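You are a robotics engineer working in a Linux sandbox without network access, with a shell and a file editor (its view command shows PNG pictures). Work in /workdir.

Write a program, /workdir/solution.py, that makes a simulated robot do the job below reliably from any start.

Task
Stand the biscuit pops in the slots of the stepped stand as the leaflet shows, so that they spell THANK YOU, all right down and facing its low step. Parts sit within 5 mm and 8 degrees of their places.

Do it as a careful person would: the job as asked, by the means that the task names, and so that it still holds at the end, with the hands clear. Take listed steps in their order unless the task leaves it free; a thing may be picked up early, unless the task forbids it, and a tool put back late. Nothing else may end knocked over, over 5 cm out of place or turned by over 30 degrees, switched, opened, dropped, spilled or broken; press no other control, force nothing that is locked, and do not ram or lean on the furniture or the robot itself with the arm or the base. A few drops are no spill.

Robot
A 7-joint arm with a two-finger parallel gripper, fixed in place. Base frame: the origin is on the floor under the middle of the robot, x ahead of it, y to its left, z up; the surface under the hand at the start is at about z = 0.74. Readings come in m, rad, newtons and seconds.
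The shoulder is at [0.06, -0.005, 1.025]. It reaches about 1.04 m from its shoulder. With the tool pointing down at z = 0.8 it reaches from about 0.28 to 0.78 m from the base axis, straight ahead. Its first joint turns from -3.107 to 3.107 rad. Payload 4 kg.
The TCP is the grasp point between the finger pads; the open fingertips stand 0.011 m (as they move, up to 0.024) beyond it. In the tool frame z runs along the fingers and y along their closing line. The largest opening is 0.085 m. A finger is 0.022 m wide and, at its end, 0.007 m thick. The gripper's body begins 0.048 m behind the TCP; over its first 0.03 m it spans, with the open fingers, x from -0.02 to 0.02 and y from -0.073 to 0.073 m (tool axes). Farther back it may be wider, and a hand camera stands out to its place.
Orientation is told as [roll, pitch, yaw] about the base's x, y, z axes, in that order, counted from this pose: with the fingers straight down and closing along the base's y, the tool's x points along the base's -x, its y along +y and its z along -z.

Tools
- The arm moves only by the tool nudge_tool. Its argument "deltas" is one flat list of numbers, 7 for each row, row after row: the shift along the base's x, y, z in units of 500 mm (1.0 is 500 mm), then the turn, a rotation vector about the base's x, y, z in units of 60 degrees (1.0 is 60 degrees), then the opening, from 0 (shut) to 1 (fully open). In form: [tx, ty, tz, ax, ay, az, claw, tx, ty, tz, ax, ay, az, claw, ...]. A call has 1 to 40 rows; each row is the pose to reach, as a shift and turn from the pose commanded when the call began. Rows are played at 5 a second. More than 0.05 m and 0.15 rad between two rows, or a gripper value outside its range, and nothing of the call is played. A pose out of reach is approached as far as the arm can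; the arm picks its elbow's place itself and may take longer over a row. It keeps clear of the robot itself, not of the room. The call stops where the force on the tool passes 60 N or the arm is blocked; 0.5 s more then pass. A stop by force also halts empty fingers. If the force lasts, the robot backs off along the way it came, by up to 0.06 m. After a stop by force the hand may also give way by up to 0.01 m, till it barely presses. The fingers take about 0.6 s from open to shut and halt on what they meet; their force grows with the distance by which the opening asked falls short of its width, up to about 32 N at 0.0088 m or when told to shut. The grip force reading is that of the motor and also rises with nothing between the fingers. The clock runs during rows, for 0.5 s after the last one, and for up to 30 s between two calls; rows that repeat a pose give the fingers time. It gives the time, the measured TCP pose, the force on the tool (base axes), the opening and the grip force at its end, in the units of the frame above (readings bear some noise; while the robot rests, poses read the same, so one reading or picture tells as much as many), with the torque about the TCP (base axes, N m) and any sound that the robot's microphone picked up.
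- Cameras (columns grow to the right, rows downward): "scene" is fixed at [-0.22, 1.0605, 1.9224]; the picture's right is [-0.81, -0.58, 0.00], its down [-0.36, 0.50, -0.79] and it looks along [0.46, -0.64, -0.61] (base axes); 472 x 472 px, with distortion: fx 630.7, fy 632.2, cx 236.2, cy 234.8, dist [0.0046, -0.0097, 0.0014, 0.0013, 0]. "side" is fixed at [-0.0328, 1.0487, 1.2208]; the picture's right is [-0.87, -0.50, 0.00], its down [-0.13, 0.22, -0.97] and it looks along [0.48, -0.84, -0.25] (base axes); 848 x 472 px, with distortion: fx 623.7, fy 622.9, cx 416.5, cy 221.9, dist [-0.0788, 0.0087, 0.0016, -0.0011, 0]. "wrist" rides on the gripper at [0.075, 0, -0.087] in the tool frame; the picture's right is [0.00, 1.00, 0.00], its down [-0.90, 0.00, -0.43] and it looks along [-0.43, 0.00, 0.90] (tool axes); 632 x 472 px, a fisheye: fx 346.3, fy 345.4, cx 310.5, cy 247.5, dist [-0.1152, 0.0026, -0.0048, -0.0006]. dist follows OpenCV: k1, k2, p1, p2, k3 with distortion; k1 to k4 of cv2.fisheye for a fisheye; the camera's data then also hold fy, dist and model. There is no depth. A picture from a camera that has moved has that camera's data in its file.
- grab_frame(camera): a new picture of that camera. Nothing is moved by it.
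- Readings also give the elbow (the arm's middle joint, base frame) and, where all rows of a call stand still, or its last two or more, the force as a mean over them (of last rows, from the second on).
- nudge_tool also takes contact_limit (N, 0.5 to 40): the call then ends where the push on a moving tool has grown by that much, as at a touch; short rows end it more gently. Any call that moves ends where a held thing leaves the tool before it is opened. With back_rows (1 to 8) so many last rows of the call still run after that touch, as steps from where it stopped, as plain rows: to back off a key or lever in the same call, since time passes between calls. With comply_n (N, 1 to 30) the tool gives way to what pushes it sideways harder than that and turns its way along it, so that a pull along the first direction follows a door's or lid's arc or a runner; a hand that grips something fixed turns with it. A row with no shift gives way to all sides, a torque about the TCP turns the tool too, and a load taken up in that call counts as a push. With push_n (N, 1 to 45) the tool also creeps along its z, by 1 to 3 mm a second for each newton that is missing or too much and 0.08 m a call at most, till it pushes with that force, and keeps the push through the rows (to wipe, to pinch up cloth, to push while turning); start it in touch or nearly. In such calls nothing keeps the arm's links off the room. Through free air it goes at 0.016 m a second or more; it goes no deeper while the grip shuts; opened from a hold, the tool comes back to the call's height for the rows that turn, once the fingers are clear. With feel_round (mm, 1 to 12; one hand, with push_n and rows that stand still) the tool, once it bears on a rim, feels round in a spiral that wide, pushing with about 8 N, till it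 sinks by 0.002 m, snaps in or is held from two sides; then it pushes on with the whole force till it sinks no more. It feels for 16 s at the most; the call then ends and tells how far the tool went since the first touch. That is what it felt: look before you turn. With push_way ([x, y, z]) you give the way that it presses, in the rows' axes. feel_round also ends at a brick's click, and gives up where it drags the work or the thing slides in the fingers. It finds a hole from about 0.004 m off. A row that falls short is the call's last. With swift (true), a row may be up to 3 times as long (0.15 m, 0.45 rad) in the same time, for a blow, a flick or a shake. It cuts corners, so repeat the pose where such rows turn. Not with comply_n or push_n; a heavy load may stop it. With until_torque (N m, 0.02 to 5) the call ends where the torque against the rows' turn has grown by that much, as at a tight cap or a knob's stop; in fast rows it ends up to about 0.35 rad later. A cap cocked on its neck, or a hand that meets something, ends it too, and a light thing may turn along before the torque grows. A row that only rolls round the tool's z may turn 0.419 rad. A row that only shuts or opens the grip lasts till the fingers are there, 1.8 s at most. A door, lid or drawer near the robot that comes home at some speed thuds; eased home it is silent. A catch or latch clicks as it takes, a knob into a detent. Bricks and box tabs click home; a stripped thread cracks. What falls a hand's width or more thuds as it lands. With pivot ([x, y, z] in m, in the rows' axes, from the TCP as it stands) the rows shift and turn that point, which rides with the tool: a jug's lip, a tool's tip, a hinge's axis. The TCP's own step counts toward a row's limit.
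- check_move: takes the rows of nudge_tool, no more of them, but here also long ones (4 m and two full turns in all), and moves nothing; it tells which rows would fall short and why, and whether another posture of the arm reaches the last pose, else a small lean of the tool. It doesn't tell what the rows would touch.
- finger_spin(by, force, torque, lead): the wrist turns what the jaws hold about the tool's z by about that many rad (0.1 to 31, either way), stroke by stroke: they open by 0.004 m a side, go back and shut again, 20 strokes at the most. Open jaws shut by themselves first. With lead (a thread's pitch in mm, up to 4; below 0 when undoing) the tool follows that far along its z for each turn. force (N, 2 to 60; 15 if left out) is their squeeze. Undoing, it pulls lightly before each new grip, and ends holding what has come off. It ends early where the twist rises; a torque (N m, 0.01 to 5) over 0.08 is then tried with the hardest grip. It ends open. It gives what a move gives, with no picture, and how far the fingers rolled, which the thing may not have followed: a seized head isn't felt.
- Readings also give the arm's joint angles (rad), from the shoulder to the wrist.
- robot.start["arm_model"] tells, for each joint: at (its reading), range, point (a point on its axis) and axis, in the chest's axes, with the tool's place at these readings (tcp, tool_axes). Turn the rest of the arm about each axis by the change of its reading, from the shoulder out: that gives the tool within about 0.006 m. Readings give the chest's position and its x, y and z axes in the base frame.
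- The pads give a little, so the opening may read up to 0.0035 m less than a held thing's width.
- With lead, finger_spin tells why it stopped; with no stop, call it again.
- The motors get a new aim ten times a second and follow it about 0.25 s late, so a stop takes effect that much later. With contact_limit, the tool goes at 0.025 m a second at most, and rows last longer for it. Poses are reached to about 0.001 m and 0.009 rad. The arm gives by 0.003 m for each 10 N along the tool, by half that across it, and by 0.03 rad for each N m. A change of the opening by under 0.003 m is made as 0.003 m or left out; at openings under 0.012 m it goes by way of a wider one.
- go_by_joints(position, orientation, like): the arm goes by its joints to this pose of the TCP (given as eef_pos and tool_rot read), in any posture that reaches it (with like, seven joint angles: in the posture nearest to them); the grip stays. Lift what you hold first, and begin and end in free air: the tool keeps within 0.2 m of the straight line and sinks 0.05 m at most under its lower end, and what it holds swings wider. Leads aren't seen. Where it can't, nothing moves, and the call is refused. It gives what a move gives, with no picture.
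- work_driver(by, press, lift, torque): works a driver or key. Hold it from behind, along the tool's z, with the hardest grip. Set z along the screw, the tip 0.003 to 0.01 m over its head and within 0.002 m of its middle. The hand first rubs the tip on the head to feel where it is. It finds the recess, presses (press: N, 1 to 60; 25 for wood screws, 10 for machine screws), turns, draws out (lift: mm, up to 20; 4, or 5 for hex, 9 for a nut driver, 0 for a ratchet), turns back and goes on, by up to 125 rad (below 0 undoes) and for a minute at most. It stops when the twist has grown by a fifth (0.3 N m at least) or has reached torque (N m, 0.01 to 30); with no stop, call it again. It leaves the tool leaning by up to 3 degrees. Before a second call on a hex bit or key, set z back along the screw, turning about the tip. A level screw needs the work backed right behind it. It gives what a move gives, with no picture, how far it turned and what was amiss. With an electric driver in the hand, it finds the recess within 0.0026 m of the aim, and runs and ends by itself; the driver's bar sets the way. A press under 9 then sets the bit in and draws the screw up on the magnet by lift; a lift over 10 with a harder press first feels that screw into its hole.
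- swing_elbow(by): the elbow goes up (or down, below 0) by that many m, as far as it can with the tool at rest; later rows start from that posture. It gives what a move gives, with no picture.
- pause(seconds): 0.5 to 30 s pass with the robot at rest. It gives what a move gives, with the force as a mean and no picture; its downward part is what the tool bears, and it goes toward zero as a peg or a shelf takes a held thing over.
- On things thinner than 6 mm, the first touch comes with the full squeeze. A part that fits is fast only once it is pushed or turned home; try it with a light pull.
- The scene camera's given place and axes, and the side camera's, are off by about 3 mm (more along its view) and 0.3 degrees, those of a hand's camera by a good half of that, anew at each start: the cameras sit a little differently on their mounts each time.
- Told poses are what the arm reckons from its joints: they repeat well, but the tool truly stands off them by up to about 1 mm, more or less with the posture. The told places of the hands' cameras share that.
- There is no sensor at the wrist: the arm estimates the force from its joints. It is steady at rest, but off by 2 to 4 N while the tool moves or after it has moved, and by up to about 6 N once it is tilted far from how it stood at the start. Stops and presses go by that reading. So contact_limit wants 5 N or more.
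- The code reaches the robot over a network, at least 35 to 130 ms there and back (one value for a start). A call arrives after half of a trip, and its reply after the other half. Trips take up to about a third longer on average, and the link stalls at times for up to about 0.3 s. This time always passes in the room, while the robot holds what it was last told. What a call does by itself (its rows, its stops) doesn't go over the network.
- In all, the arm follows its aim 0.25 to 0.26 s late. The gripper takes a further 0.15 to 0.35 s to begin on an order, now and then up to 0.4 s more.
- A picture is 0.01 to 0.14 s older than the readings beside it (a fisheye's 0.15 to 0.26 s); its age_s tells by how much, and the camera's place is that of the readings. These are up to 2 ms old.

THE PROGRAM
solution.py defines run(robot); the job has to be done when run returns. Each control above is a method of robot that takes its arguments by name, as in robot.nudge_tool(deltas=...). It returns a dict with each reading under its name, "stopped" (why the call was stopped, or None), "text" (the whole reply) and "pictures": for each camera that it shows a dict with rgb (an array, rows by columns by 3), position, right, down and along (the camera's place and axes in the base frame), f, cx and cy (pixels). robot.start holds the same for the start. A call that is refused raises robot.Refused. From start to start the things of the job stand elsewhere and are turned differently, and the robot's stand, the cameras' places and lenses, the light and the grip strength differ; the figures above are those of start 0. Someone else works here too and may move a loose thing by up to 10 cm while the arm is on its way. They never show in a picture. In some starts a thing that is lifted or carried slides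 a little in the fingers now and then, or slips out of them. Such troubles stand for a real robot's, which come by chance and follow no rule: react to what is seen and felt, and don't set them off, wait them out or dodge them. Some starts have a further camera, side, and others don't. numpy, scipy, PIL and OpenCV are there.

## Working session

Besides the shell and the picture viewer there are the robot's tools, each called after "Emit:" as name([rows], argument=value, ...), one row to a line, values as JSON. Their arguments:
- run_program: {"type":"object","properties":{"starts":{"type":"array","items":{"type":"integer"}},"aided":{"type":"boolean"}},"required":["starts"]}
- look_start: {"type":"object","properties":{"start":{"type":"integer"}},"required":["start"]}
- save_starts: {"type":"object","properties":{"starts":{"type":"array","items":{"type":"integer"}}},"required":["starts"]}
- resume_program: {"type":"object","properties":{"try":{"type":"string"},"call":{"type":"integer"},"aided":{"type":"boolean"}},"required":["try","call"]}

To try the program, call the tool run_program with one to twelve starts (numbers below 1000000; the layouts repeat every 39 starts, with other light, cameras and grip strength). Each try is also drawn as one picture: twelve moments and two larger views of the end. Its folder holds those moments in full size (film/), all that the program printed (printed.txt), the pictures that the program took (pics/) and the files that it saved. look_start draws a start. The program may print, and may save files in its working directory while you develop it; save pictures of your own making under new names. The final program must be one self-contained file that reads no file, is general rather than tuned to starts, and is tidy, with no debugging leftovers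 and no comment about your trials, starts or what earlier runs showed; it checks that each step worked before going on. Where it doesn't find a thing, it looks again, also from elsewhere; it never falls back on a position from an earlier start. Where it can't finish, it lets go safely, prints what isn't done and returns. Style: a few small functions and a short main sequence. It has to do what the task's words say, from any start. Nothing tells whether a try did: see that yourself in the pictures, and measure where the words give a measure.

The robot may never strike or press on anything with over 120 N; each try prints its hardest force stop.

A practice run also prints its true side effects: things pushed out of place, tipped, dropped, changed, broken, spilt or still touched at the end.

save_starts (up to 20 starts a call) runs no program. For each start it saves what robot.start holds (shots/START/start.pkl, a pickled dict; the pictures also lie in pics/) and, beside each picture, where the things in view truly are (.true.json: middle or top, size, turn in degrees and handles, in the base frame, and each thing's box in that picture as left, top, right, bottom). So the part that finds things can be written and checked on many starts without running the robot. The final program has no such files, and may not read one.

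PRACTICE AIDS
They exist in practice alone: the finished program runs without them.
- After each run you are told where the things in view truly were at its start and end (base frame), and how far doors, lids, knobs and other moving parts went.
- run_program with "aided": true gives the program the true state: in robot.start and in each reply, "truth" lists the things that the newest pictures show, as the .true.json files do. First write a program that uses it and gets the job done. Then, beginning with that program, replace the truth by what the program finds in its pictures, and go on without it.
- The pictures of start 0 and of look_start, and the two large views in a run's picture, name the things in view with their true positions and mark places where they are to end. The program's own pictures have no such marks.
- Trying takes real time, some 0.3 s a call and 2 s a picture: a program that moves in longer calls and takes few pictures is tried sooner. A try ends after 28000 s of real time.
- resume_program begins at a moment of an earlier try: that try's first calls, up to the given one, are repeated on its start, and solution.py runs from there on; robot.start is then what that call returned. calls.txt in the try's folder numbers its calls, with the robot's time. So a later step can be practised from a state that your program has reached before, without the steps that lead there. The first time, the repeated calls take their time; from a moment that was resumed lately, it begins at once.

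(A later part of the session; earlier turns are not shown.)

```bash
cd /workdir && cmp tmp/main.py solution.py; cat -n tmp/main.py | sed -n 1,400p
```

```text
     1	"""Stand the biscuit pops in the stepped stand so that they spell THANK YOU.
     2	
     3	A place is [x, y, z, heading]; a thing's own axes are back, left and up, and a pop's origin is the
     4	middle of its biscuit. A tool pose is [x, y, z, lean about x, lean about y, spin]. The spin stays
     5	between 0 and a full turn, so the wrist never winds up. Things are found by fitting models of their
     6	colour edges to the pictures of the hand camera.
     7	"""
     8	import cv2
     9	import numpy as np
    10	from numpy import pi, radians
    11	from numpy.linalg import norm
    12	from scipy import ndimage
    13	from scipy.optimize import least_squares
    14	from scipy.spatial.transform import Rotation
    15	
    16	# ---------------------------------------------------------------- the job and its measures
    17	
    18	MM = 0.001
    19	UP = np.array([0.0, 0.0, 1.0])
    20	TABLE, BLOCK_TOP = 0.74, 0.768
    21	STICK, SEATED = 0.074, 0.052  # a biscuit's middle over its stick's tip, and over its slot's mouth
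    22	# The leaflet's steps, in order: how far back, how high, the slots' pitch, the pops from the left.
    23	STEPS = [(0.05, 0.85, 0.080, ["teddy", "flower", "teddy"]),
    24	         (0.00, 0.81, 0.054, ["T", "H", "A", "N", "K"]),
    25	         (-0.05, 0.77, 0.054, ["heart", "Y", "O", "U", "heart"])]
    26	SLOTS = [(name, np.array([x, pitch * ((len(row) - 1) / 2 - i), z]))
    27	         for x, z, pitch, row in STEPS for i, name in enumerate(row)]
    28	
    29	HOME = np.array([0.42, 0, 1.08, 0, 0, pi / 2])
    30	POSTURE = [0, 0.25, 0, 1.5, 0, 1.4, -1.57]
    31	SHOULDER, WRIST, REACH = np.array([0.06, 0, 1.025]), 0.31, 0.722
    32	CRUISE, LANE = 0.955, 0.12  # the hand travels this high, this far before the stand's middle
    33	SPOT = np.array([0.38, 0, TABLE])  # the middle of the free table
    34	SLANT = radians(55)  # lean of the hand as it takes a lying pop to stand it up
    35	BY_FACES, BY_STICK = np.array([7.5, 6, 4.5]) * MM, np.arange(9.4, 7, -0.25) * MM  # the openings to try
    36	STICK_BEARS = 21  # N of grip force
    37	
    38	
    39	class Trouble(Exception):
    40	    """A step did not work."""
    41	
    42	
    43	def axes(heading):
    44	    """Back, left and up of a thing with this heading."""
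    45	    c, s = np.cos(heading), np.sin(heading)
    46	    return np.array([[c, s, 0], [-s, c, 0], UP])
    47	
    48	
    49	def at(place, offset):
    50	    """The place that lies at an offset in another place's own axes."""
    51	    return np.r_[place[:3] + np.asarray(offset) @ axes(place[3]), place[3]]
    52	
    53	
    54	def offset_from(place, point):
    55	    return axes(place[3]) @ (point[:3] - place[:3])
    56	
    57	
    58	def lattice(place, span, step):
    59	    """Places round a place: span and step are for back, left and heading."""
    60	    ticks = [np.linspace(-s, s, 2 * round(s / d) + 1) for s, d in zip(span, step)]
    61	    grid = np.stack(np.meshgrid(*ticks), -1).reshape(-1, 3)
    62	    return place + np.c_[grid[:, :2] @ axes(place[3])[:2], grid[:, 2]]
    63	
    64	
    65	# ---------------------------------------------------------------- edge models
    66	# A model has one row for each bit of edge: a point on either side and the change of tone between.
    67	# They are drawn in mm, with outlines running anticlockwise.
    68	
    69	def tone(rgb):
    70	    """Colour and brightness on a log scale: steps in it don't depend on the light."""
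    71	    r, g, b = np.moveaxis(np.log(np.float32(rgb) + 6), -1, 0)
    72	    return np.stack([r - g, b - g, 0.133 * (r + g + b)], -1)
    73	
    74	
    75	def edge(path, inner, outer, colours, spacing=3):
    76	    path = np.array(path, float)
    77	    length = np.r_[0, np.cumsum(norm(np.diff(path, axis=0), axis=1))]
    78	    ticks = np.linspace(0, length[-1], round(length[-1] / spacing) + 1)
    79	    knots = np.stack([np.interp(ticks, length, column) for column in path.T], 1)
    80	    middle, ahead = (knots[1:] + knots[:-1]) / 2, np.diff(knots, axis=0)
    81	    out = ahead[:, ::-1] * [1, -1] / norm(ahead, axis=1)[:, None]
    82	    contrast = np.tile(tone(colours[0]) - tone(colours[1]), (len(out), 1))
    83	    return np.c_[middle + inner * out, middle + outer * out, contrast]
    84	
    85	
    86	def stroke(path, width, colours, spacing=3):
    87	    return np.r_[edge(path, 0, width, colours, spacing), edge(path, 0, -width, colours, spacing)]
    88	
    89	
    90	def drawn(origin, plane, *edges):
    91	    rows = np.concatenate(edges)
    92	    return np.c_[(origin + rows[:, :2] @ plane) * MM, (origin + rows[:, 2:4] @ plane) * MM, rows[:, 4:]]
    93	
    94	
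    95	def ring(rx, ry=None, x=0, y=0, start=0):
    96	    angle = np.linspace(start, 2 * pi, 49)
    97	    return np.c_[x + rx * np.cos(angle), y + (ry or rx) * np.sin(angle)]
    98	
    99	
   100	def mirrored(*half):
   101	    return np.r_[np.array(half), np.array(half[-2::-1]) * [-1, 1]]
   102	
   103	
   104	WHITE, GREY, BLACK, CREAM = (200, 200, 200), (140, 140, 140), (55, 55, 55), (225, 205, 180)
   105	WOOD, SHADE, BIRCH, GOLD = (190, 150, 105), (155, 118, 78), (185, 145, 100), (170, 145, 90)
   106	BISCUIT, FUR, BROWN, YELLOW = (205, 150, 90), (185, 140, 105), (135, 105, 75), (195, 170, 60)
   107	PINK, GREEN, PURPLE, INK, ROSE = (200, 105, 130), (120, 165, 120), (145, 110, 175), (95, 35, 55), (130, 85, 100)
   108	FLAT, FRONT, SIDE = np.array([[(0, -1, 0), (1, 0, 0)], [(0, -1, 0), UP], [(1, 0, 0), UP]])
   109	HEART = mirrored((0, -20.5), (17.5, -2.5), (22, 6), (22, 12.5), (17.5, 18.5), (11, 20.5), (4.5, 17.5), (0, 12.5))
   110	TEDDY = mirrored((0, -21), (16, -21), (21, -16), (22, -11), (19, -5), (12.5, 1), (15.5, 8), (16, 19), (12, 23),
   111	                 (8, 20.5), (0, 21))
   112	FLOWER = ring(1) * (19 + 1.7 * np.cos(np.linspace(0, 12 * pi, 49)))[:, None]
   113	LETTERS = {"T": [[(-8, 10), (8, 10)], [(0, 9), (0, -10.5)]],
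   114	           "H": [[(-7.3, 10.5), (-7.3, -10.5)], [(7.3, 10.5), (7.3, -10.5)], [(-4.5, 0), (4.5, 0)]],
   115	           "A": [[(-8.3, -11), (0, 11), (8.3, -11)], [(-3.5, -3.5), (3.5, -3.5)]],
   116	           "N": [[(-7.3, -10.5), (-7.3, 10.5), (7.3, -10.5), (7.3, 10.5)]],
   117	           "K": [[(-6.8, 10.5), (-6.8, -10.5)], [(7.2, 10.5), (-5, 0), (7.2, -10.5)]],
   118	           "Y": [[(-8.5, 10.5), (0, 0), (8.5, 10.5)], [(0, 0), (0, -10.5)]],
   119	           "O": [ring(8.8, 10)],
   120	           "U": [[(-7.5, 10.5), *ring(7.5, y=-2.8, start=pi), (7.5, 10.5)]]}
   121	
   122	
   123	def decoration(name):
   124	    """The rim of a pop's icing, and the marks that are piped on it."""
   125	    if name == "teddy":
   126	        eyes = [edge(ring(1, x=x, y=12), -1, 2, (BROWN, FUR), 1.5) for x in (-7.3, 7.3)]
   127	        muzzle = edge(ring(5.4, y=5), -1.5, 1.5, (CREAM, FUR))
   128	        belly = edge(HEART * 0.28 - [0, 10.5], -1.5, 1.5, (PINK, FUR), 1.5)
   129	        return edge(TEDDY[5:-5] * 0.9, -1.5, 1.5, (FUR, BISCUIT)), [*eyes, muzzle, belly]
   130	    if name == "flower":
   131	        return edge(FLOWER, -2, 2, (YELLOW, BISCUIT)), [edge(ring(5.5), -2, 2, (WHITE, YELLOW), 2)]
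   132	    if name == "heart":
   133	        return edge(HEART, -2, 2, (PURPLE, BISCUIT)), []
   134	    icing = GREEN if name in "YOU" else PINK
   135	    return edge(ring(19.6), -2, 2, (icing, BISCUIT), 4), [stroke(line, 3, (INK, icing)) for line in LETTERS[name]]
   136	
   137	
   138	def standing_pop(name):
   139	    rim, marks = decoration(name)
   140	    return np.concatenate([drawn((-4.8, 0, 0), FRONT, rim)] + [drawn((-6.8, 0, 0), FRONT, mark) for mark in marks])
   141	
   142	
   143	def lying_pop(name, face_up):
   144	    """A pop that lies flat, head to the back; the origin is on the table under its biscuit."""
   145	    stick = edge([(-4.75, -26), (-4.75, -72), (4.75, -72), (4.75, -26)], -2, 2, (BIRCH, SHADE), 4)
   146	    if face_up:
   147	        rim, marks = decoration(name)
   148	        return np.r_[drawn((0, 0, 9), FLAT, rim, *marks)[::2], drawn((0, 0, 4), FLAT, stick)]
   149	    outline = {"teddy": TEDDY, "heart": HEART * 1.03, "flower": FLOWER * 1.05}.get(name, ring(21.5))
   150	    return np.r_[drawn((0, 0, 10), FLAT, edge(outline, -2, 2, (BISCUIT, SHADE), 4)), drawn((0, 0, 8), FLAT, stick)]
   151	
   152	
   153	def stand_step(x, z):
   154	    """The pink stripe on a step's riser, and the ends of its tread."""
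   155	    stripe = stroke([(-138, 0), (138, 0)], 14, (ROSE, WHITE), 20)
   156	    ends = [edge([(140 * s, -20 * s), (140 * s, 20 * s)], -5, 5, (WHITE, WOOD), 6) for s in (1, -1)]
   157	    return np.r_[drawn((x - 25, 0, z - 11.5), FRONT, stripe), drawn((x, 0, z), FLAT, *ends)]
   158	
   159	
   160	FACES = {name: standing_pop(name) for name, _ in SLOTS}
   161	STAND = np.concatenate([stand_step(x / MM, z / MM) for x, z, _, _ in STEPS])
   162	RIM = drawn((0, 0, 0.5), FLAT, edge(mirrored((0, -4.4), (7, -4.4), (8.3, -3), (8.3, 3), (7, 4.4), (0, 4.4)),
   163	                                    0, 2.5, (GOLD, WHITE), 1.5))
   164	RIMS = np.concatenate([RIM[::2] + np.r_[slot, slot, 0, 0, 0] for _, slot in SLOTS])
   165	TIP = drawn((0, 0, 0), SIDE, stroke([(0, 0), (0, 12)], 2.5, (BIRCH, GREY), 2))  # a stick's end, edge on
   166	
   167	
   168	# ---------------------------------------------------------------- seeing
   169	
   170	class View:
   171	    """A picture of the hand camera. mount is how far the camera sits off its told place and axes."""
   172	
   173	    def __init__(self, picture, mount):
   174	        self.picture, self.mount = picture, mount
   175	        self.tones = tone(cv2.GaussianBlur(np.float32(picture["rgb"]), (0, 0), 0.8))
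   176	
   177	    def pixels(self, points):
   178	        p = self.picture
   179	        told = np.array([p["right"], p["down"], p["along"]])
   180	        origin = (p["position"] + self.mount[:3] @ told).astype(points.dtype)
   181	        frame = (Rotation.from_rotvec(self.mount[3:]).as_matrix() @ told).astype(points.dtype)
   182	        x, y, z = np.moveaxis((points - origin) @ frame.T, -1, 0)
   183	        radius = np.hypot(x, y) + 1e-9
   184	        angle = np.arctan2(radius, z)
   185	        scale = angle * np.polyval(np.r_[p["dist"][3::-1], 1].astype(points.dtype), angle * angle) / radius
   186	        return p["cx"] + p["f"] * x * scale, p["cy"] + p["fy"] * y * scale
   187	
   188	    def tones_at(self, points, places):
   189	        (x, y, z), c, s = points.T, np.cos(places[:, 3:]), np.sin(places[:, 3:])
   190	        points = places[:, None, :3] + np.stack(np.broadcast_arrays(c * x - s * y, s * x + c * y, z), -1)
   191	        u, v = self.pixels(points)
   192	        return cv2.remap(self.tones, np.float32(u), np.float32(v), cv2.INTER_LINEAR, borderMode=cv2.BORDER_REPLICATE)
   193	
   194	    def scores(self, model, places):
   195	        """How well the picture shows a model's edges at each place, from -1 to 1."""
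   196	        inner, outer, contrast = np.split(np.float32(model), 3, axis=1)
   197	        size, scores = norm(contrast, axis=1), []
   198	        for part in np.array_split(np.float32(places), len(places) // 1000 + 1):
   199	            step = self.tones_at(inner, part) - self.tones_at(outer, part)
   200	            strength = np.sqrt(np.einsum("nmc,nmc->nm", step, step) + (size / 2) ** 2)
   201	            scores.append((np.einsum("nmc,mc->nm", step, contrast) / strength / size).mean(1))
   202	        return np.concatenate(scores)
   203	
   204	    def fit(self, model, place, span, step):
   205	        """The best place of a model within a span, and its score."""
   206	        span, step = np.array(span), np.array(step)
   207	        for _ in range(5):
   208	            places = lattice(place, span, step)
   209	            scores = self.scores(model, places)
   210	            place, span, step = places[scores.argmax()], step * (span > 0), step / 2
   211	        return place, scores.max()
   212	
   213	    def stand(self, guess):
   214	        """The stand's place, roughly from its steps and then from its slots, and the steps' score."""
   215	        rough, score = self.fit(STAND, guess, (0.17, 0.25, radians(30)), (6 * MM, 10 * MM, radians(2.5)))
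   216	        return self.slots(rough, 0.07)[0], score
   217	
   218	    def slots(self, guess, sideways):
   219	        return self.fit(RIMS, guess, (6 * MM, sideways, radians(2)), (2 * MM, 2 * MM, radians(1)))
   220	
   221	    def rim(self, guess, span):
   222	        return self.fit(RIM, guess, (span, span, 0), (MM, MM, 1))
   223	
   224	    def pops(self, centre, span):
   225	        """Name and place of each pop that stands within a span, with its face this way."""
   226	        step = (3 * MM, 3 * MM, radians(15))
   227	        places, found = lattice(centre, (*span, radians(30)), step), []
   228	        scores = np.max([self.scores(face, places) for face in FACES.values()], 0)
   229	        while scores.max() > 0.3:
   230	            guess = places[scores.argmax()]
   231	            fits = {name: self.fit(face, guess, step, step) for name, face in FACES.items()}
   232	            name = max(fits, key=lambda name: fits[name][1])
   233	            if fits[name][1] > 0.42:
   234	                found.append((name, fits[name][0]))
   235	            scores[norm(places[:, :2] - guess[:2], axis=1) < 0.035] = 0
   236	        return found
   237	
   238	    def lying(self, name, centres, span):
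   239	        """Score and place of a pop that lies flat within a span of some centres, and whether its face is up."""
   240	        step = (4 * MM, 4 * MM, radians(6))
   241	        up, down = (max((self.fit(model, centre, span, step) for centre in centres), key=lambda fit: fit[1])
   242	                    for model in (lying_pop(name, True), lying_pop(name, False)))
   243	        face_up = up[1] > min(0.6, down[1])  # the bare outline also fits a pop that lies face up
   244	        place, score = up if face_up else down
   245	        return score, place, face_up
   246	
   247	    def strays(self, centre, span, stand):
   248	        """Thickest part and long axis of each thing of a pop's size that stands out from the smooth table."""
   249	        detail = norm(cv2.GaussianBlur(self.tones, (0, 0), 0.8) - cv2.GaussianBlur(self.tones, (0, 0), 3), axis=-1)
   250	        x, y = np.mgrid[-0.32:0.32:MM, -0.32:0.32:MM]
   251	        grid = np.stack([centre[0] + x, centre[1] + y, np.full_like(x, TABLE + 0.022)], -1)
   252	        u, v = np.float32(self.pixels(grid))
   253	        rough = cv2.remap(cv2.GaussianBlur(detail, (0, 0), 1.5), u, v, cv2.INTER_LINEAR) > 0.03
   254	        back, left, _ = np.moveaxis((grid - stand[:3]) @ axes(stand[3]).T, -1, 0)
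   255	        rough &= (back < -0.088) | (abs(left) > 0.17)
   256	        labels, depth, found = ndimage.label(rough)[0], ndimage.distance_transform_edt(rough), []
   257	        for label in np.flatnonzero(np.bincount(labels[rough]) > 600):
   258	            points, thickness = grid[labels == label], depth[labels == label]
   259	            middle, axis = np.average(points, 0, thickness ** 4), np.linalg.eigh(np.cov(points.T))[1][:, -1]
   260	            axis *= np.sign(axis @ (middle - points.mean(0)))
   261	            if thickness.max() > 8 and norm(points - middle, axis=1).max() < 0.1:
   262	                found.append(np.r_[middle, np.arctan2(axis[1], axis[0])])
   263	        return [place for place in found if all(abs(place - centre)[:2] < span[:2])]
   264	
   265	    def standing(self, name, place, span):
   266	        """Place of a pop of this name that stands within a span, or None."""
   267	        return next((pop for seen, pop in self.pops(place, span) if seen == name), None)
   268	
   269	    def shows(self, name, seat):
   270	        pop = self.standing(name, seat, (6 * MM, 3 * MM))
   271	        return pop is not None and norm(pop[:2] - seat[:2]) < 8 * MM
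   272	
   273	
   274	def squared(pops):
   275	    """The pops of one block with the heading of its rows, which is more exact than that of a face."""
   276	    if not pops:
   277	        return pops
   278	    heading = np.median([pop[3] for _, pop in pops])
   279	    back, left, _ = axes(heading) @ np.transpose([a[:3] - b[:3] for _, a in pops for _, b in pops])
   280	    row = abs(back) < 0.03
   281	    heading -= back[row] @ left[row] / (left[row] @ left[row] + 0.002)
   282	    return [(name, np.r_[pop[:3], heading]) for name, pop in pops]
   283	
   284	
   285	def calibrate(views, stand):
   286	    """The stand's exact place and the camera's mount, from the slots' rims in opposite views."""
   287	    rims = [(view, slot, *view.rim(at(stand, slot), 7 * MM)) for view in views for _, slot in SLOTS]
   288	    rims = [(view, slot, view.pixels(rim[:3])) for view, slot, rim, score in rims if score > 0.25]
   289	    if len(rims) < 10:
   290	        raise Trouble("too few of the stand's slots are in sight")
   291	
   292	    def misfit(x):
   293	        for view in views:
   294	            view.mount = x[3:]
   295	        place = np.insert(x[:3], 2, 0)
   296	        misses = [np.subtract(view.pixels(at(place, slot)[:3]), pixel) for view, slot, pixel in rims]
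   297	        return np.r_[np.ravel(misses) / 0.5, x[3:6] / 0.002, x[6:] / 0.004]
   298	
   299	    x = least_squares(misfit, np.r_[np.delete(stand, 2), np.zeros(6)], loss="soft_l1", x_scale=MM).x
   300	    return np.insert(x[:3], 2, 0), x[3:]
   301	
   302	
   303	# ---------------------------------------------------------------- tool poses
   304	
   305	def pose(position, axis, spin):
   306	    """The pose in which axis points from the fingers to the wrist."""
   307	    hinge = np.cross(UP, axis)
   308	    lean = hinge * np.arctan2(norm(hinge), axis[2]) / max(norm(hinge), 1e-9)
   309	    return np.r_[position[:3], lean[:2], spin]
   310	
   311	
   312	def attitude(pose):
   313	    return Rotation.from_rotvec([*pose[3:5], 0]) * Rotation.from_rotvec([0, 0, pose[5]])
   314	
   315	
   316	def raised(pose, height):
   317	    return pose + np.r_[0, 0, height, 0, 0, 0]
   318	
   319	
   320	def face_grip(pop, side, tilt=0.0):
   321	    """Fingers on both faces of a biscuit, from above; side 1 puts the camera and the tilt to its right."""
   322	    axis = np.array([0, -side * np.sin(tilt), np.cos(tilt)]) @ axes(pop[3])
   323	    return pose(pop[:3] + 0.028 * axis, axis, pop[3] + pi - side * pi / 2)
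   324	
   325	
   326	def stick_grip(base, head, normal, slant, spin):
   327	    """Fingers on both edges of a stick, with their lowest corner in the plane that the pop lay on."""
   328	    axis = np.sin(slant) * head + np.cos(slant) * normal
   329	    across = np.cos(slant) * head - np.sin(slant) * normal
   330	    return pose(base[:3] - 0.041 * head + 0.024 * axis - 0.011 * across, axis, spin)
   331	
   332	
   333	def overreach(pose):
   334	    return max(0, norm(pose[:3] + WRIST * attitude(pose).apply(UP) - SHOULDER) - REACH)
   335	
   336	
   337	def before(pop, side, distance=0.11, height=0.035):
   338	    """A pose for looking at a pop's face, tilted as far as the arm's reach needs."""
   339	    poses = [face_grip(at(pop, (-distance, 0, height)), side, tilt) for tilt in radians(range(0, 31, 2))]
   340	    return min(poses, key=overreach)
   341	
   342	
   343	def inward(place):
   344	    return 1 if place[1] > 0 else -1
   345	
   346	
   347	def homeward_spin(pop):
   348	    """Of the two spins that grip a lying stick, the one with the camera on the robot's side."""
   349	    bearing = np.arctan2(pop[1], pop[0] - SHOULDER[0])
   350	    return bearing + ((pop[3] - bearing + pi / 2) % pi - pi / 2) % (2 * pi)
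   351	
   352	
   353	# ---------------------------------------------------------------- the arm
   354	
   355	class Arm:
   356	    def __init__(self, robot):
   357	        self.robot, self.state = robot, robot.start
   358	        self.gap, self.mount, self.strength = 0.022, np.zeros(6), 0
   359	        self.aim = np.r_[np.zeros(5), pi + pi * np.sign(self.state["joint angles"][6])]
   360	        self.aim = self.measured()
   361	
   362	    def measured(self):
   363	        rotation = Rotation.from_euler("xyz", self.state["tool_rot"])
   364	        leaning = pose(np.array(self.state["eef_pos"]), rotation.apply(UP), self.aim[5])
   365	        return leaning + np.r_[np.zeros(5), (attitude(leaning).inv() * rotation).as_rotvec()[2]]
   366	
   367	    def unwind(self):
   368	        """Go home in a posture that leaves every joint room."""
   369	        try:
   370	            self.state = self.robot.go_by_joints(position=HOME[:3].tolist(), orientation=[0, 0, HOME[5]], like=POSTURE)
   371	            self.aim = HOME
   372	            self.aim = self.measured()
   373	        except self.robot.Refused:
   374	            self.move(HOME)
   375	
   376	    def move(self, *way, step=0.04, rest=2, **options):
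   377	        """Go through some poses in straight lines, as far as the hand gets."""
   378	        rows = [self.aim]
   379	        for goal in way:
   380	            change = goal - rows[-1]
   381	            count = int(max(norm(change[:3]) / step, norm(change[3:]) / 0.135)) + 1
   382	            rows.extend(np.linspace(rows[-1], goal, count + 1)[1:])
   383	        rows = rows[1:] + rest * rows[-1:]
   384	        for first in range(0, len(rows), 20):
   385	            part, undo, claw = rows[first:first + 20], attitude(self.aim).inv(), self.gap / 0.085
   386	            deltas = [np.r_[(row - self.aim)[:3] / 0.5, (attitude(row) * undo).as_rotvec() / radians(60), claw]
   387	                      for row in part]
   388	            self.state = self.robot.nudge_tool(deltas=np.ravel(deltas).tolist(), **options)
   389	            self.aim = part[-1]
   390	            if self.state["stopped"] or "out of reach" in self.state["text"]:
   391	                self.aim = self.measured()
   392	                return
   393	        if "push_n" in options:
   394	            self.aim = self.measured()
   395	
   396	    def go(self, *way, **options):
   397	        """Move, and make sure that the hand got there."""
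   398	        self.move(*way, **options)
   399	        miss = self.measured() - way[-1]
   400	        if self.state["stopped"] or norm(miss[:3]) > 4 * MM or norm(miss[3:]) > 0.05:
```

```bash
cd /workdir && cat -n tmp/main.py | sed -n 400,800p
```

```text
   400	        if self.state["stopped"] or norm(miss[:3]) > 4 * MM or norm(miss[3:]) > 0.05:
   401	            raise Trouble(self.state["stopped"] or "a pose is out of reach")
   402	
   403	    def feel(self, goal, step=2 * MM):
   404	        """Creep to a pose, stopping at a touch; tell how far above it the hand ended."""
   405	        self.move(goal, step=step, rest=0, contact_limit=7)
   406	        return self.measured()[2] - goal[2]
   407	
   408	    def fingers(self, gap):
   409	        self.gap = gap
   410	        self.move(rest=3)
   411	
   412	    def holding(self):
   413	        return self.gap < 0.01 and self.state["grip_force"] > 0.8
   414	
   415	    def squeeze(self, gaps, enough):
   416	        """Close step by step, each from a wider opening, until the force is enough: more would break a pop."""
   417	        for gap in gaps:
   418	            self.fingers(0.014)
   419	            self.fingers(gap)
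   420	            if self.state["grip_force"] > enough:
   421	                break
   422	        self.strength = max(self.strength, self.state["grip_force"])
   423	        if not self.holding():
   424	            raise Trouble("the fingers closed on nothing")
   425	
   426	    def look(self):
   427	        return View(self.robot.grab_frame(camera="wrist")["pictures"]["wrist"], self.mount)
   428	
   429	
   430	# ---------------------------------------------------------------- the work
   431	
   432	class Job:
   433	    def __init__(self, robot):
   434	        self.arm = Arm(robot)
   435	        self.stand = np.array([0.62, 0, 0, 0])  # the middle of the reach, where the search begins
   436	        self.pops = []  # name and place of the pops that were seen in the blocks; a taken one has no name
   437	        self.way_out = []  # the poses by which the pop in the hand was taken
   438	        self.backward = False  # whether a fallen pop was stood up in its slot with its back to the front
   439	
   440	    def in_lane(self, pose):
   441	        """The nearest pose in the free lane before the stand."""
   442	        inside = max(0, offset_from(self.stand, pose)[0] + LANE)
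   443	        return np.r_[pose[:2] - inside * axes(self.stand[3])[0, :2], max(pose[2], CRUISE), pose[3:]]
   444	
   445	    def route(self, goal):
   446	        """The way to a pose: straight if it is a short level hop, else by the lane."""
   447	        if all(abs(goal - self.arm.aim) < (0.13, 0.13, 0.02, 0.5, 0.5, 0.5)):
   448	            return [goal]
   449	        start, end = (raised(p, max(0, 0.88 - p[2])) for p in (self.arm.aim, goal))
   450	        return [start, self.in_lane(start), self.in_lane(end), end, goal]
   451	
   452	    def look_from(self, pose):
   453	        self.arm.go(*self.route(pose))
   454	        return self.arm.look()
   455	
   456	    def seat(self, slot):
   457	        return at(self.stand, slot + SEATED * UP)
   458	
   459	    def find_stand(self):
   460	        side = np.sign(pi - self.arm.aim[5])
   461	        for x, y in ((0.40, 0), (0.36, 0.15), (0.36, -0.15), (0.46, 0)):
   462	            self.arm.go(np.array([x, y, 1.08, 0, -0.3, pi - side * pi / 2]))
   463	            stand, score = self.arm.look().stand(np.array([0.62, y, 0, 0]))
   464	            if score > 0.35:
   465	                self.stand = stand
   466	                return
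   467	        raise Trouble("the stand is not in sight")
   468	
   469	    def prepare(self):
   470	        self.arm.unwind()
   471	        self.find_stand()
   472	        views = [self.look_from(face_grip(at(self.stand, (-LANE, 0, 0.925)), side)) for side in (1, -1)]
   473	        self.stand, self.arm.mount = calibrate(views, self.stand)
   474	        for centre in self.survey_places()[:2]:
   475	            self.survey(centre)
   476	
   477	    def survey_places(self):
   478	        return [np.array([x, self.stand[1] + y * side, BLOCK_TOP + SEATED, 0])
   479	                for x, y in ((0.62, 0.29), (0.53, 0.38), (0.7, 0.38)) for side in (-1, 1)]
   480	
   481	    def survey(self, centre):
   482	        """Replace what is known of the pops round a place by what a new picture shows."""
   483	        found = self.look_from(before(centre, inward(centre), 0.18, 0.13)).pops(centre, (0.12, 0.16))
   484	        self.pops = [(name if abs(pop[1] - centre[1]) > 0.25 else None, pop) for name, pop in self.pops] + squared(
   485	            [(name, pop) for name, pop in found if any(abs(offset_from(self.stand, pop)[:2]) > (0.075, 0.14))])
   486	
   487	    def find_standing(self, name):
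   488	        """Go before a pop of this name in a block and give its place, or None if there is none."""
   489	        for centre in [None, *self.survey_places()]:
   490	            if centre is not None:
   491	                self.survey(centre)
   492	            for known in [pop for seen, pop in self.pops if seen == name]:
   493	                pop = self.look_from(before(known, inward(known))).standing(name, known, (6 * MM, 6 * MM))
   494	                if pop is not None and abs(pop[3] - known[3]) < radians(8):
   495	                    return np.r_[pop[:3], known[3]]
   496	                self.pops = [(seen, other) for seen, other in self.pops if other is not known]
   497	        return None
   498	
   499	    def looks_down(self, place):
   500	        """Two views of a place from above, one after the other: the hand's shadow may spoil one."""
   501	        x, side = max(place[0], SPOT[0]), inward(place)
   502	        for shift in (0, 0.09 * np.sign(0.5 - x)):
   503	            yield self.look_from(before(np.array([x + shift, place[1] + 0.03 * side, 0.93, 0]), side, 0, 0))
   504	
   505	    def lying_near(self, name, place, heights=(TABLE,)):
   506	        """Place of a pop that lies flat about here, at one of these heights, and whether its face is up; or None."""
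   507	        best, found = 0.5, None
   508	        for view in self.looks_down(place):
   509	            score, *pop = view.lying(name, [np.r_[place[:2], z, 0] for z in heights], (0.04, 0.04, pi))
   510	            if score > best:
   511	                best, found = score, pop
   512	            if best > 0.65:
   513	                break
   514	        return found
   515	
   516	    def lying_there(self, name, place):
   517	        found = self.lying_near(name, place)
   518	        if not found:
   519	            raise Trouble("the pop is not where it was laid")
   520	        return found
   521	
   522	    def touch_down(self, goal, early):
   523	        """Lower the hand towards a pose; give the pose in which it touched, which may be so much too early."""
   524	        self.arm.go(*self.route(raised(goal, 0.116)))
   525	        height = self.arm.feel(raised(goal, 0.018), step=5 * MM) + 0.018
   526	        if height < early + 0.021:
   527	            height = self.arm.feel(goal, step=1.5 * MM)
   528	        if height > early:
   529	            raise Trouble("something is in the fingers' way")
   530	        return raised(goal, height)
   531	
   532	    def set_fingertips(self, place):
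   533	        """Set the fingertips down at a place, or on a biscuit or stick that lies there."""
   534	        self.arm.gap = 0.012
   535	        return self.touch_down(pose(place[:3] + 0.024 * UP, UP, homeward_spin(place)), 0.02)
   536	
   537	    def draw_out(self, place):
   538	        """Wipe what lies at a place towards the robot."""
   539	        start = self.set_fingertips(np.r_[place[:3], self.stand[3]])
   540	        self.arm.move(start - (0.07, 0, 0, 0, 0, 0), step=2 * MM, rest=0, push_n=6)
   541	
   542	    def tip_over(self, glimpse):
   543	        """Lay a pop flat that rests on its rim or leans on the stand; tell where it should lie then."""
   544	        strays = (pop for view in self.looks_down(glimpse) for pop in view.strays(glimpse, (0.03, 0.03), self.stand))
   545	        pop = next(strays, None)
   546	        if pop is None:
   547	            return glimpse
   548	        if all(abs(offset_from(self.stand, pop)[:2]) < (0.13, 0.17)):  # there is no room to push it from behind
   549	            self.draw_out(at(pop, (-0.055, 0, TABLE - pop[2])))
   550	            return pop[:3] - (0.02, 0, 0)
   551	        way = 0.03 * np.sign(offset_from(pop, SPOT)[1]) * axes(pop[3])[1]
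   552	        start = self.set_fingertips(pop + np.r_[5 * MM * UP - way, 0])
   553	        self.arm.go(start + np.r_[way, 0, 0, 0], step=8 * MM)
   554	        return pop[:3] + way
   555	
   556	    def pull_clear(self, name, pop):
   557	        """Draw a lying pop out if it is too near the stand or a block for the hand; give its place."""
   558	        things = [self.seat(slot) for _, slot in SLOTS] + [place for _, place in self.pops]
   559	        near = [thing[0] for thing in things if norm((thing - at(pop, (-0.041, 0, 0)))[:2]) < 0.08]
   560	        if not near or pop[0] > min(near):
   561	            return pop
   562	        self.draw_out(pop)
   563	        return self.lying_there(name, pop[:3] - (0.05, 0, 0))[0]
   564	
   565	    def has_room(self, place):
   566	        """Whether the hand can go there and stay clear of the robot and of the table's ends."""
   567	        return norm(place[:2]) > 0.28 and abs(place[1] - self.stand[1]) < 0.5
   568	
   569	    def find_lying(self, name):
   570	        """Place of a fallen pop of this name and whether its face is up, or None."""
   571	        strays = []
   572	        for left in (0, -0.13, -0.26, -0.39, 0.13, 0.26, 0.39):
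   573	            centre, span = np.array([0.47, self.stand[1] + left, TABLE, 0]), (0.24, 0.14, pi)
   574	            view = self.look_from(before(centre, inward(centre), 0, 0.25))
   575	            score, glimpse, _ = view.lying(name, [centre], span)
   576	            found = score > 0.5 and self.has_room(glimpse) and self.lying_near(name, glimpse, (TABLE, BLOCK_TOP))
   577	            if found:
   578	                return found
   579	            strays += filter(self.has_room, view.strays(centre, span, self.stand))
   580	        for stray in strays:
   581	            clear = all(norm((stray - at(pop, (0.03, 0, 0)))[:2]) > 0.1 for _, pop in self.pops)
   582	            found = clear and self.lying_near(name, self.tip_over(stray))
   583	            if found:
   584	                return found
   585	        return None
   586	
   587	    def find_slot(self, slot, side, tilt=0.0):
   588	        """From the lane, see that a slot is where it was last seen; else find the stand anew."""
   589	        for attempt in range(6):
   590	            view = self.look_from(self.in_lane(face_grip(self.seat(slot), side, tilt)))
   591	            stand, score = view.slots(self.stand, 6 * MM)
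   592	            shift = (view.rim(at(stand, slot), 2 * MM)[0] - at(self.stand, slot))[:3]
   593	            self.stand = self.stand + np.r_[shift, 0]
   594	            if score > 0.13 and norm(shift) < 1.5 * MM:
   595	                return self.seat(slot)
   596	            if attempt % 3 == 0:
   597	                self.find_stand()
   598	        raise Trouble("the slot is not in sight")
   599	
   600	    def choose_grip(self, pop, slot, turn):
   601	        """Side and tilt that keep the carry within reach and the camera off the top row."""
   602	        top_row = [self.seat(top)[:3] for _, top in SLOTS[:3]]
   603	
   604	        def cost(choice):
   605	            side, tilt = choice
   606	            grip, put = face_grip(pop, side * turn, tilt), face_grip(self.seat(slot), side, tilt)
   607	            camera = grip[:3] + attitude(grip).apply([-0.075, 0, 0.087])
   608	            crowding = max(0, 0.075 - norm(top_row - camera, axis=1).min())
   609	            strain = max(map(overreach, [*self.lift_path(grip, pop), raised(put, 0.04)]))
   610	            return tilt + 100 * (strain + crowding) + 0.1 * (side != inward(pop))
   611	
   612	        return min(((side, tilt) for side in (1, -1) for tilt in radians(range(0, 27, 2))), key=cost)
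   613	
   614	    @staticmethod
   615	    def lift_path(grip, pop):
   616	        free = raised(grip, 0.035)
   617	        return [free, np.r_[grip[:2] - 0.03 * axes(pop[3])[0, :2], max(free[2], CRUISE), grip[3:]]]
   618	
   619	    def pick_up(self, gaps, enough, *way_out):
   620	        """Grip and lift; a stick that binds in its hole lifts the block too, which the arm feels."""
   621	        self.way_out = [self.arm.aim, *way_out]
   622	        self.arm.squeeze(gaps, enough)
   623	        load = max(0, -self.arm.state["force"][2])
   624	        self.arm.go(way_out[0], step=0.012, rest=3)
   625	        if -self.arm.state["force"][2] > load + 4:
   626	            self.put_down(*self.way_out[:2])
   627	            raise Trouble("the stick binds in its hole")
   628	        self.arm.go(way_out[-1], rest=1)
   629	        if not self.arm.holding():
   630	            raise Trouble("the pop slipped out")
   631	
   632	    def put_down(self, grip, *way_out):
   633	        self.arm.move(*self.route(way_out[-1]), *way_out[::-1])
   634	        self.arm.feel(grip)
   635	        self.arm.fingers(0.022)
   636	        self.arm.move(way_out[0])
   637	
   638	    def insert(self, slot, side, tilt):
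   639	        """Steer the held stick into its slot by sight and touch, and let go once it is felt to be down."""
   640	        for left in (0, 4 * MM, -4 * MM):
   641	            seat = self.find_slot(slot, side, tilt)
   642	            ready = at(seat, (-0.015, 0, 0.04))
   643	            self.arm.go(face_grip(ready, side, tilt))
   644	            if not self.arm.holding():
   645	                raise Trouble("the pop slipped out")
   646	            due = at(ready, (1.5 * MM, 0, -STICK))
   647	            tip, score = self.arm.look().fit(TIP, due, (4 * MM, 4 * MM, 0), (0.5 * MM, 2 * MM, 1))
   648	            back = offset_from(ready, tip if score > 0.3 else due)[0]
   649	            goal = face_grip(at(seat, (-back, left, MM)), side, tilt)
   650	            self.arm.go(raised(goal, 0.039), rest=1)
   651	            if self.arm.feel(goal) < 0.014:
   652	                self.arm.fingers(0.018)
   653	                self.arm.go(raised(goal, 0.035), before(seat, side))
   654	                return
   655	            self.arm.go(raised(goal, 0.039), step=0.012, rest=0)
   656	        raise Trouble("the stick does not go into its slot")
   657	
   658	    def transfer(self, pop, slot, turn=1):
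   659	        """Take a standing pop by its faces and set it in a slot; turn -1 turns it round on the way."""
   660	        side, tilt = self.choose_grip(pop, slot, turn)
   661	        self.arm.gap = 0.022
   662	        self.arm.go(*self.route(raised(face_grip(pop, side * turn, tilt), 0.035)))
   663	        for back in (0, -4 * MM, 4 * MM, -8 * MM):
   664	            grip = face_grip(at(pop, (back, 0, 0)), side * turn, tilt)
   665	            if back:
   666	                self.arm.go(raised(self.arm.aim, 0.015), raised(grip, 0.03))
   667	            if self.arm.feel(grip, step=5 * MM) < 3 * MM:
   668	                break
   669	        else:
   670	            raise Trouble("something is in the fingers' way")
   671	        self.pops = [(name if norm(other[:3] - pop[:3]) > 0.02 else None, other) for name, other in self.pops]
   672	        self.pick_up(BY_FACES, 9, *self.lift_path(grip, pop))
   673	        self.insert(slot, side, tilt)
   674	
   675	    def take_lying(self, pop, slant, spin):
   676	        """Take a lying pop by its stick, with the fingertips just over what it lies on."""
   677	        grip = stick_grip(np.r_[pop[:2], TABLE], axes(pop[3])[0], UP, slant, spin)
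   678	        self.arm.gap = 0.022
   679	        touch = self.touch_down(raised(grip, -6 * MM), pop[2] - TABLE + 0.023)
   680	        self.arm.go(raised(touch, 1.2 * MM))
   681	        self.pick_up(BY_STICK, 3.2 if self.arm.strength < STICK_BEARS else 1.8, raised(touch, 0.03))
   682	
   683	    def rescue(self, name, slot):
   684	        """Bring a fallen pop to a free spot and stand it up in its slot; tell whether there was one."""
   685	        found = self.find_lying(name)
   686	        if not found:
   687	            return False
   688	        pop, side = self.pull_clear(name, found[0]), 1 if offset_from(self.seat(slot), SHOULDER)[1] > 0 else -1
   689	        spot, spin = np.r_[SPOT, pi - side * pi / 2], homeward_spin(pop)
   690	        self.take_lying(pop, 0, spin)
   691	        grip = stick_grip(spot, axes(spot[3])[0], UP, 0, (spot[3] + spin - pop[3]) % (2 * pi))
   692	        self.put_down(raised(grip, MM), raised(grip, 0.03))
   693	        seat = self.find_slot(slot, side)
   694	        pop, face_up = self.lying_there(name, spot)
   695	        self.take_lying(pop, SLANT, pop[3] % (2 * pi))
   696	        base = at(seat, (2.5 * MM if face_up else 6.5 * MM, 0, 6 * MM))
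   697	        goal = stick_grip(base, UP, -axes(seat[3])[0], SLANT, seat[3] + pi - side * pi)
   698	        self.arm.go(*self.route(raised(goal, 0.028)))
   699	        if self.arm.feel(goal) > 6 * MM:
   700	            raise Trouble("the stick does not go into its slot")
   701	        self.arm.fingers(0.022)
   702	        self.arm.move(goal + np.r_[0.07 * attitude(goal).apply(UP), 0, 0, 0])
   703	        self.backward = not face_up
   704	        self.withdraw()
   705	        return face_up or self.turn_round(slot)
   706	
   707	    def turn_round(self, slot):
   708	        """Turn a pop that was stood up with its back to the front; tell whether there was one."""
   709	        if not self.backward:
   710	            return False
   711	        self.transfer(at(self.seat(slot), (3 * MM, 0, 0)), slot, turn=-1)
   712	        self.backward = False
   713	        return True
   714	
   715	    def fetch(self, name, slot):
   716	        """Set a standing pop in a slot; tell whether there was one."""
   717	        pop = self.find_standing(name)
   718	        if pop is not None:
   719	            self.transfer(pop, slot)
   720	        return pop is not None
   721	
   722	    def is_set(self, name, slot):
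   723	        """Whether the pop stands right down in its slot, seen from here or else from close by."""
   724	        seat = self.seat(slot)
   725	        return self.arm.look().shows(name, seat) or any(
   726	            self.look_from(before(seat, side)).shows(name, seat) for side in (1, -1))
   727	
   728	    def withdraw(self):
   729	        """Put back what the hand still holds, and go home."""
   730	        held = self.arm.holding()
   731	        self.arm.fingers(self.arm.gap if held else 0.022)
   732	        self.arm.move(raised(self.arm.aim, 0.035))
   733	        if held:
   734	            self.put_down(*self.way_out)
   735	        self.arm.move(*self.route(HOME))
   736	        self.arm.unwind()
   737	
   738	    def fill(self, name, slot):
   739	        """Bring a pop into a slot, trying again until it is seen to stand there."""
   740	        self.backward = False
   741	        for attempt in range(8):
   742	            try:
   743	                if attempt and self.is_set(name, slot):
   744	                    return
   745	                if not (self.fetch(name, slot) or self.rescue(name, slot) or self.turn_round(slot)):
   746	                    print(f"{name}: no such pop is in sight")
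   747	                    return
   748	            except Trouble as trouble:
   749	                print(f"{name}: {trouble}")
   750	                self.withdraw()
   751	
   752	
   753	def run(robot):
   754	    job = Job(robot)
   755	    try:
   756	        job.prepare()
   757	        for name, slot in SLOTS:
   758	            job.fill(name, slot)
   759	        view = job.look_from(before(job.seat(SLOTS[5][1]), 1, 0.2, 0.12))
   760	        missing = [name for name, slot in SLOTS if not (view.shows(name, job.seat(slot)) or job.is_set(name, slot))]
   761	        print("Not in place: " + ", ".join(missing) if missing else "All pops stand in their slots.")
   762	    except Trouble as trouble:
   763	        print(f"The job is not done: {trouble}")
   764	    job.withdraw()
```

```bash
cd /workdir && ls; ls -d tries/* runs/* 2>/dev/null | tail -12; cat tmp/mk.sh
```

```text
pics
runs
shots
solution.py
start0
tmp
runs/040_start34
runs/040_start36
runs/040_start37
runs/041_start27
runs/042_start27
runs/043_start27
runs/044_start38
runs/044_start40
runs/044_start41
runs/044_start42
runs/044_start43
runs/044_start44
#!/bin/bash
# mk.sh [seed ndrop [near far]]
cd /workdir
if [ -z "$1" ]; then cat tmp/main.py tmp/dev.py > solution.py
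else cat tmp/main.py tmp/dev.py tmp/inj.py > solution.py; sed -i "s/^SEED,NDROP=0,4/SEED,NDROP=$1,$2/" solution.py
[ -n "$3" ] && echo "_Inj.far=($3,$4)" >> solution.py; fi
python3 -c "import ast;ast.parse(open('solution.py').read())"
```

```bash
cd /workdir && grep -n "out of reach" runs/044_*/printed.txt | head; ls runs/044_start38; cat tmp/dev.py
```

```text
runs/044_start42/printed.txt:3:[277s] teddy: a pose is out of reach
runs/044_start44/printed.txt:7:[1105s] U: a pose is out of reach
calls.txt
film
film.png
log.pkl
out.txt
pics
printed.txt
solution.py


# ======== practice wrapper ========
import pickle as _pk, builtins as _bi, time as _tm, sys as _sys
_f=open('out.txt','w')
def _log(*a): _bi.print(*a,file=_f,flush=True)
def print(*a): _log('PRINT',*a); _bi.print(f'[{_R.t:.0f}s]',*a)
np.set_printoptions(precision=4,suppress=True,linewidth=200)
class _Rob:
    def __init__(s,r): s.r=r; s.start=r.start; s.Refused=r.Refused; s.log=[]; s.t=0; s.n=0; s.truth=r.start.get('truth',[]); s.state=r.start; s.hook=None
    def call(s,name,**k):
        if s.hook: k=s.hook(name,k) or k
        o=getattr(s.r,name)(**k); s.n+=1
        if 'time' in o: s.t=o['time']; s.state=o
        if o.get('truth'): s.truth=o['truth']
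        return o
    def nudge_tool(s,**k):
        o=s.call('nudge_tool',**k)
        _log(f'  #{s.n} t{o["time"]}',_sys._getframe(2).f_code.co_name,len(k['deltas'])//7,'p',o['eef_pos'],'F',o['force'],'T',o['wrist_torque'],'o',o['opening'],o['grip_force'],'j',np.round(o['joint angles'],2).tolist(),o['stopped'] or '', 'THUD' if 'thud' in o['text'] else '')
        return o
    def go_by_joints(s,**k):
        try: o=s.call('go_by_joints',**k)
        except s.Refused as e: _log('REFUSED',e); raise
        _log(f'  #{s.n} t{o["time"]} joints',o['eef_pos'],o['stopped']); return o
    def grab_frame(s,**k):
        o=s.call('grab_frame',**k); c=dict(o['pictures']['wrist']); c['rgb']=cv2.imencode('.png',c['rgb'])[1]
        fr=_sys._getframe(2); tag=fr.f_code.co_name+' '+fr.f_back.f_code.co_name
        s.log.append(dict(tag=tag,n=s.n,cam=c,truth=o.get('truth'),mount=_J.arm.mount.copy(),stand=_J.stand.copy(),state={a:b for a,b in s.state.items() if a not in('truth','pictures','arm_model')}))
        _log(f'  #{s.n} PIC {len(s.log)-1}',tag); return o
def _near(p,kind='biscuit'):
    T=[t for t in _R.truth if kind in t['name']]
    return min(T,key=lambda t:norm(np.array(t['centre'])-p[:3])) if T else None
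def _wrap(cls,name,post):
    f=getattr(cls,name)
    def g(*a,**k):
        r=f(*a,**k); post(r,*a,**k); return r
    setattr(cls,name,g)
def _fit(r,v,model,place,span,step):
    if model is TIP:
        t=_near(r[0]+[0,0,.048,0]); 
        _log('TIP',round(float(r[1]),2),(offset_from(place,r[0])*1e3).round(1),'slide',t and round((place[2]-t['foot_top_z'][0])*1e3,1),t and t['tilt'],t and (offset_from(place,np.array(t['centre']))*1e3).round(1))
    elif model is STAND:
        t=_near(r[0],'stand'); _log('STAND',round(float(r[1]),2),r[0],t and (t['centre'],t['yaw']+90))
    elif model is RIMS: _log('RIMS',round(float(r[1]),2),(offset_from(place,r[0])*1e3).round(1),round(np.degrees(r[0][3]-place[3]),1))
    elif model is RIM and _sys._getframe(3).f_code.co_name=='find_slot': _log('RIM',round(float(r[1]),2),(offset_from(place,r[0])*1e3).round(1))
    elif span[2]>3: _log('LYING',round(float(r[1]),2),r[0])
def _pops(r,v,c,span):
    out=[]
    for n,p in r:
        t=_near(p-[0,0,.026,0]); s=float(v.scores(FACES[n],p[None])[0])
        out.append(f'{n}:{s:.2f}'+(f"({t['name'].replace(' biscuit pop','').replace('letter ','')},{(offset_from(p,np.array(t['centre']))[:2]*1e3).round(1)},{np.degrees(p[3])-t['yaw']-90:.0f},tilt{t['tilt']})" if t else f'{(offset_from(c,p)[:2]*1e3).round(1)}'))
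    _log('POPS',span,*out)
_wrap(View,'fit',_fit); _wrap(View,'pops',_pops)
_wrap(Arm,'feel',lambda r,a,g,**k:_log('FEEL',_sys._getframe(2).f_code.co_name,round(r*1e3,1)))
_wrap(Job,'choose_grip',lambda r,*a:_log('GRIP',r[0],np.degrees(r[1]).round()))
def _fs(r,j,name):
    if r is not None:
        t=_near(r-[0,0,.026,0]); _log('TARGET',name,t and (t['name'],(offset_from(r,np.array(t['centre']))[:2]*1e3).round(1),round(np.degrees(r[3])-t['yaw']-90,1)))
_wrap(Job,'find_standing',_fs)
def _mk(r,j,robot):
    global _J; _J=j
_wrap(Job,'__init__',_mk)
_run=run
def _dev(robot): _run(robot)
def run(robot):
    global _R; _R=_Rob(robot)
    try: _dev(_R)
    finally: _pk.dump(_R.log,open('log.pkl','wb'))
```

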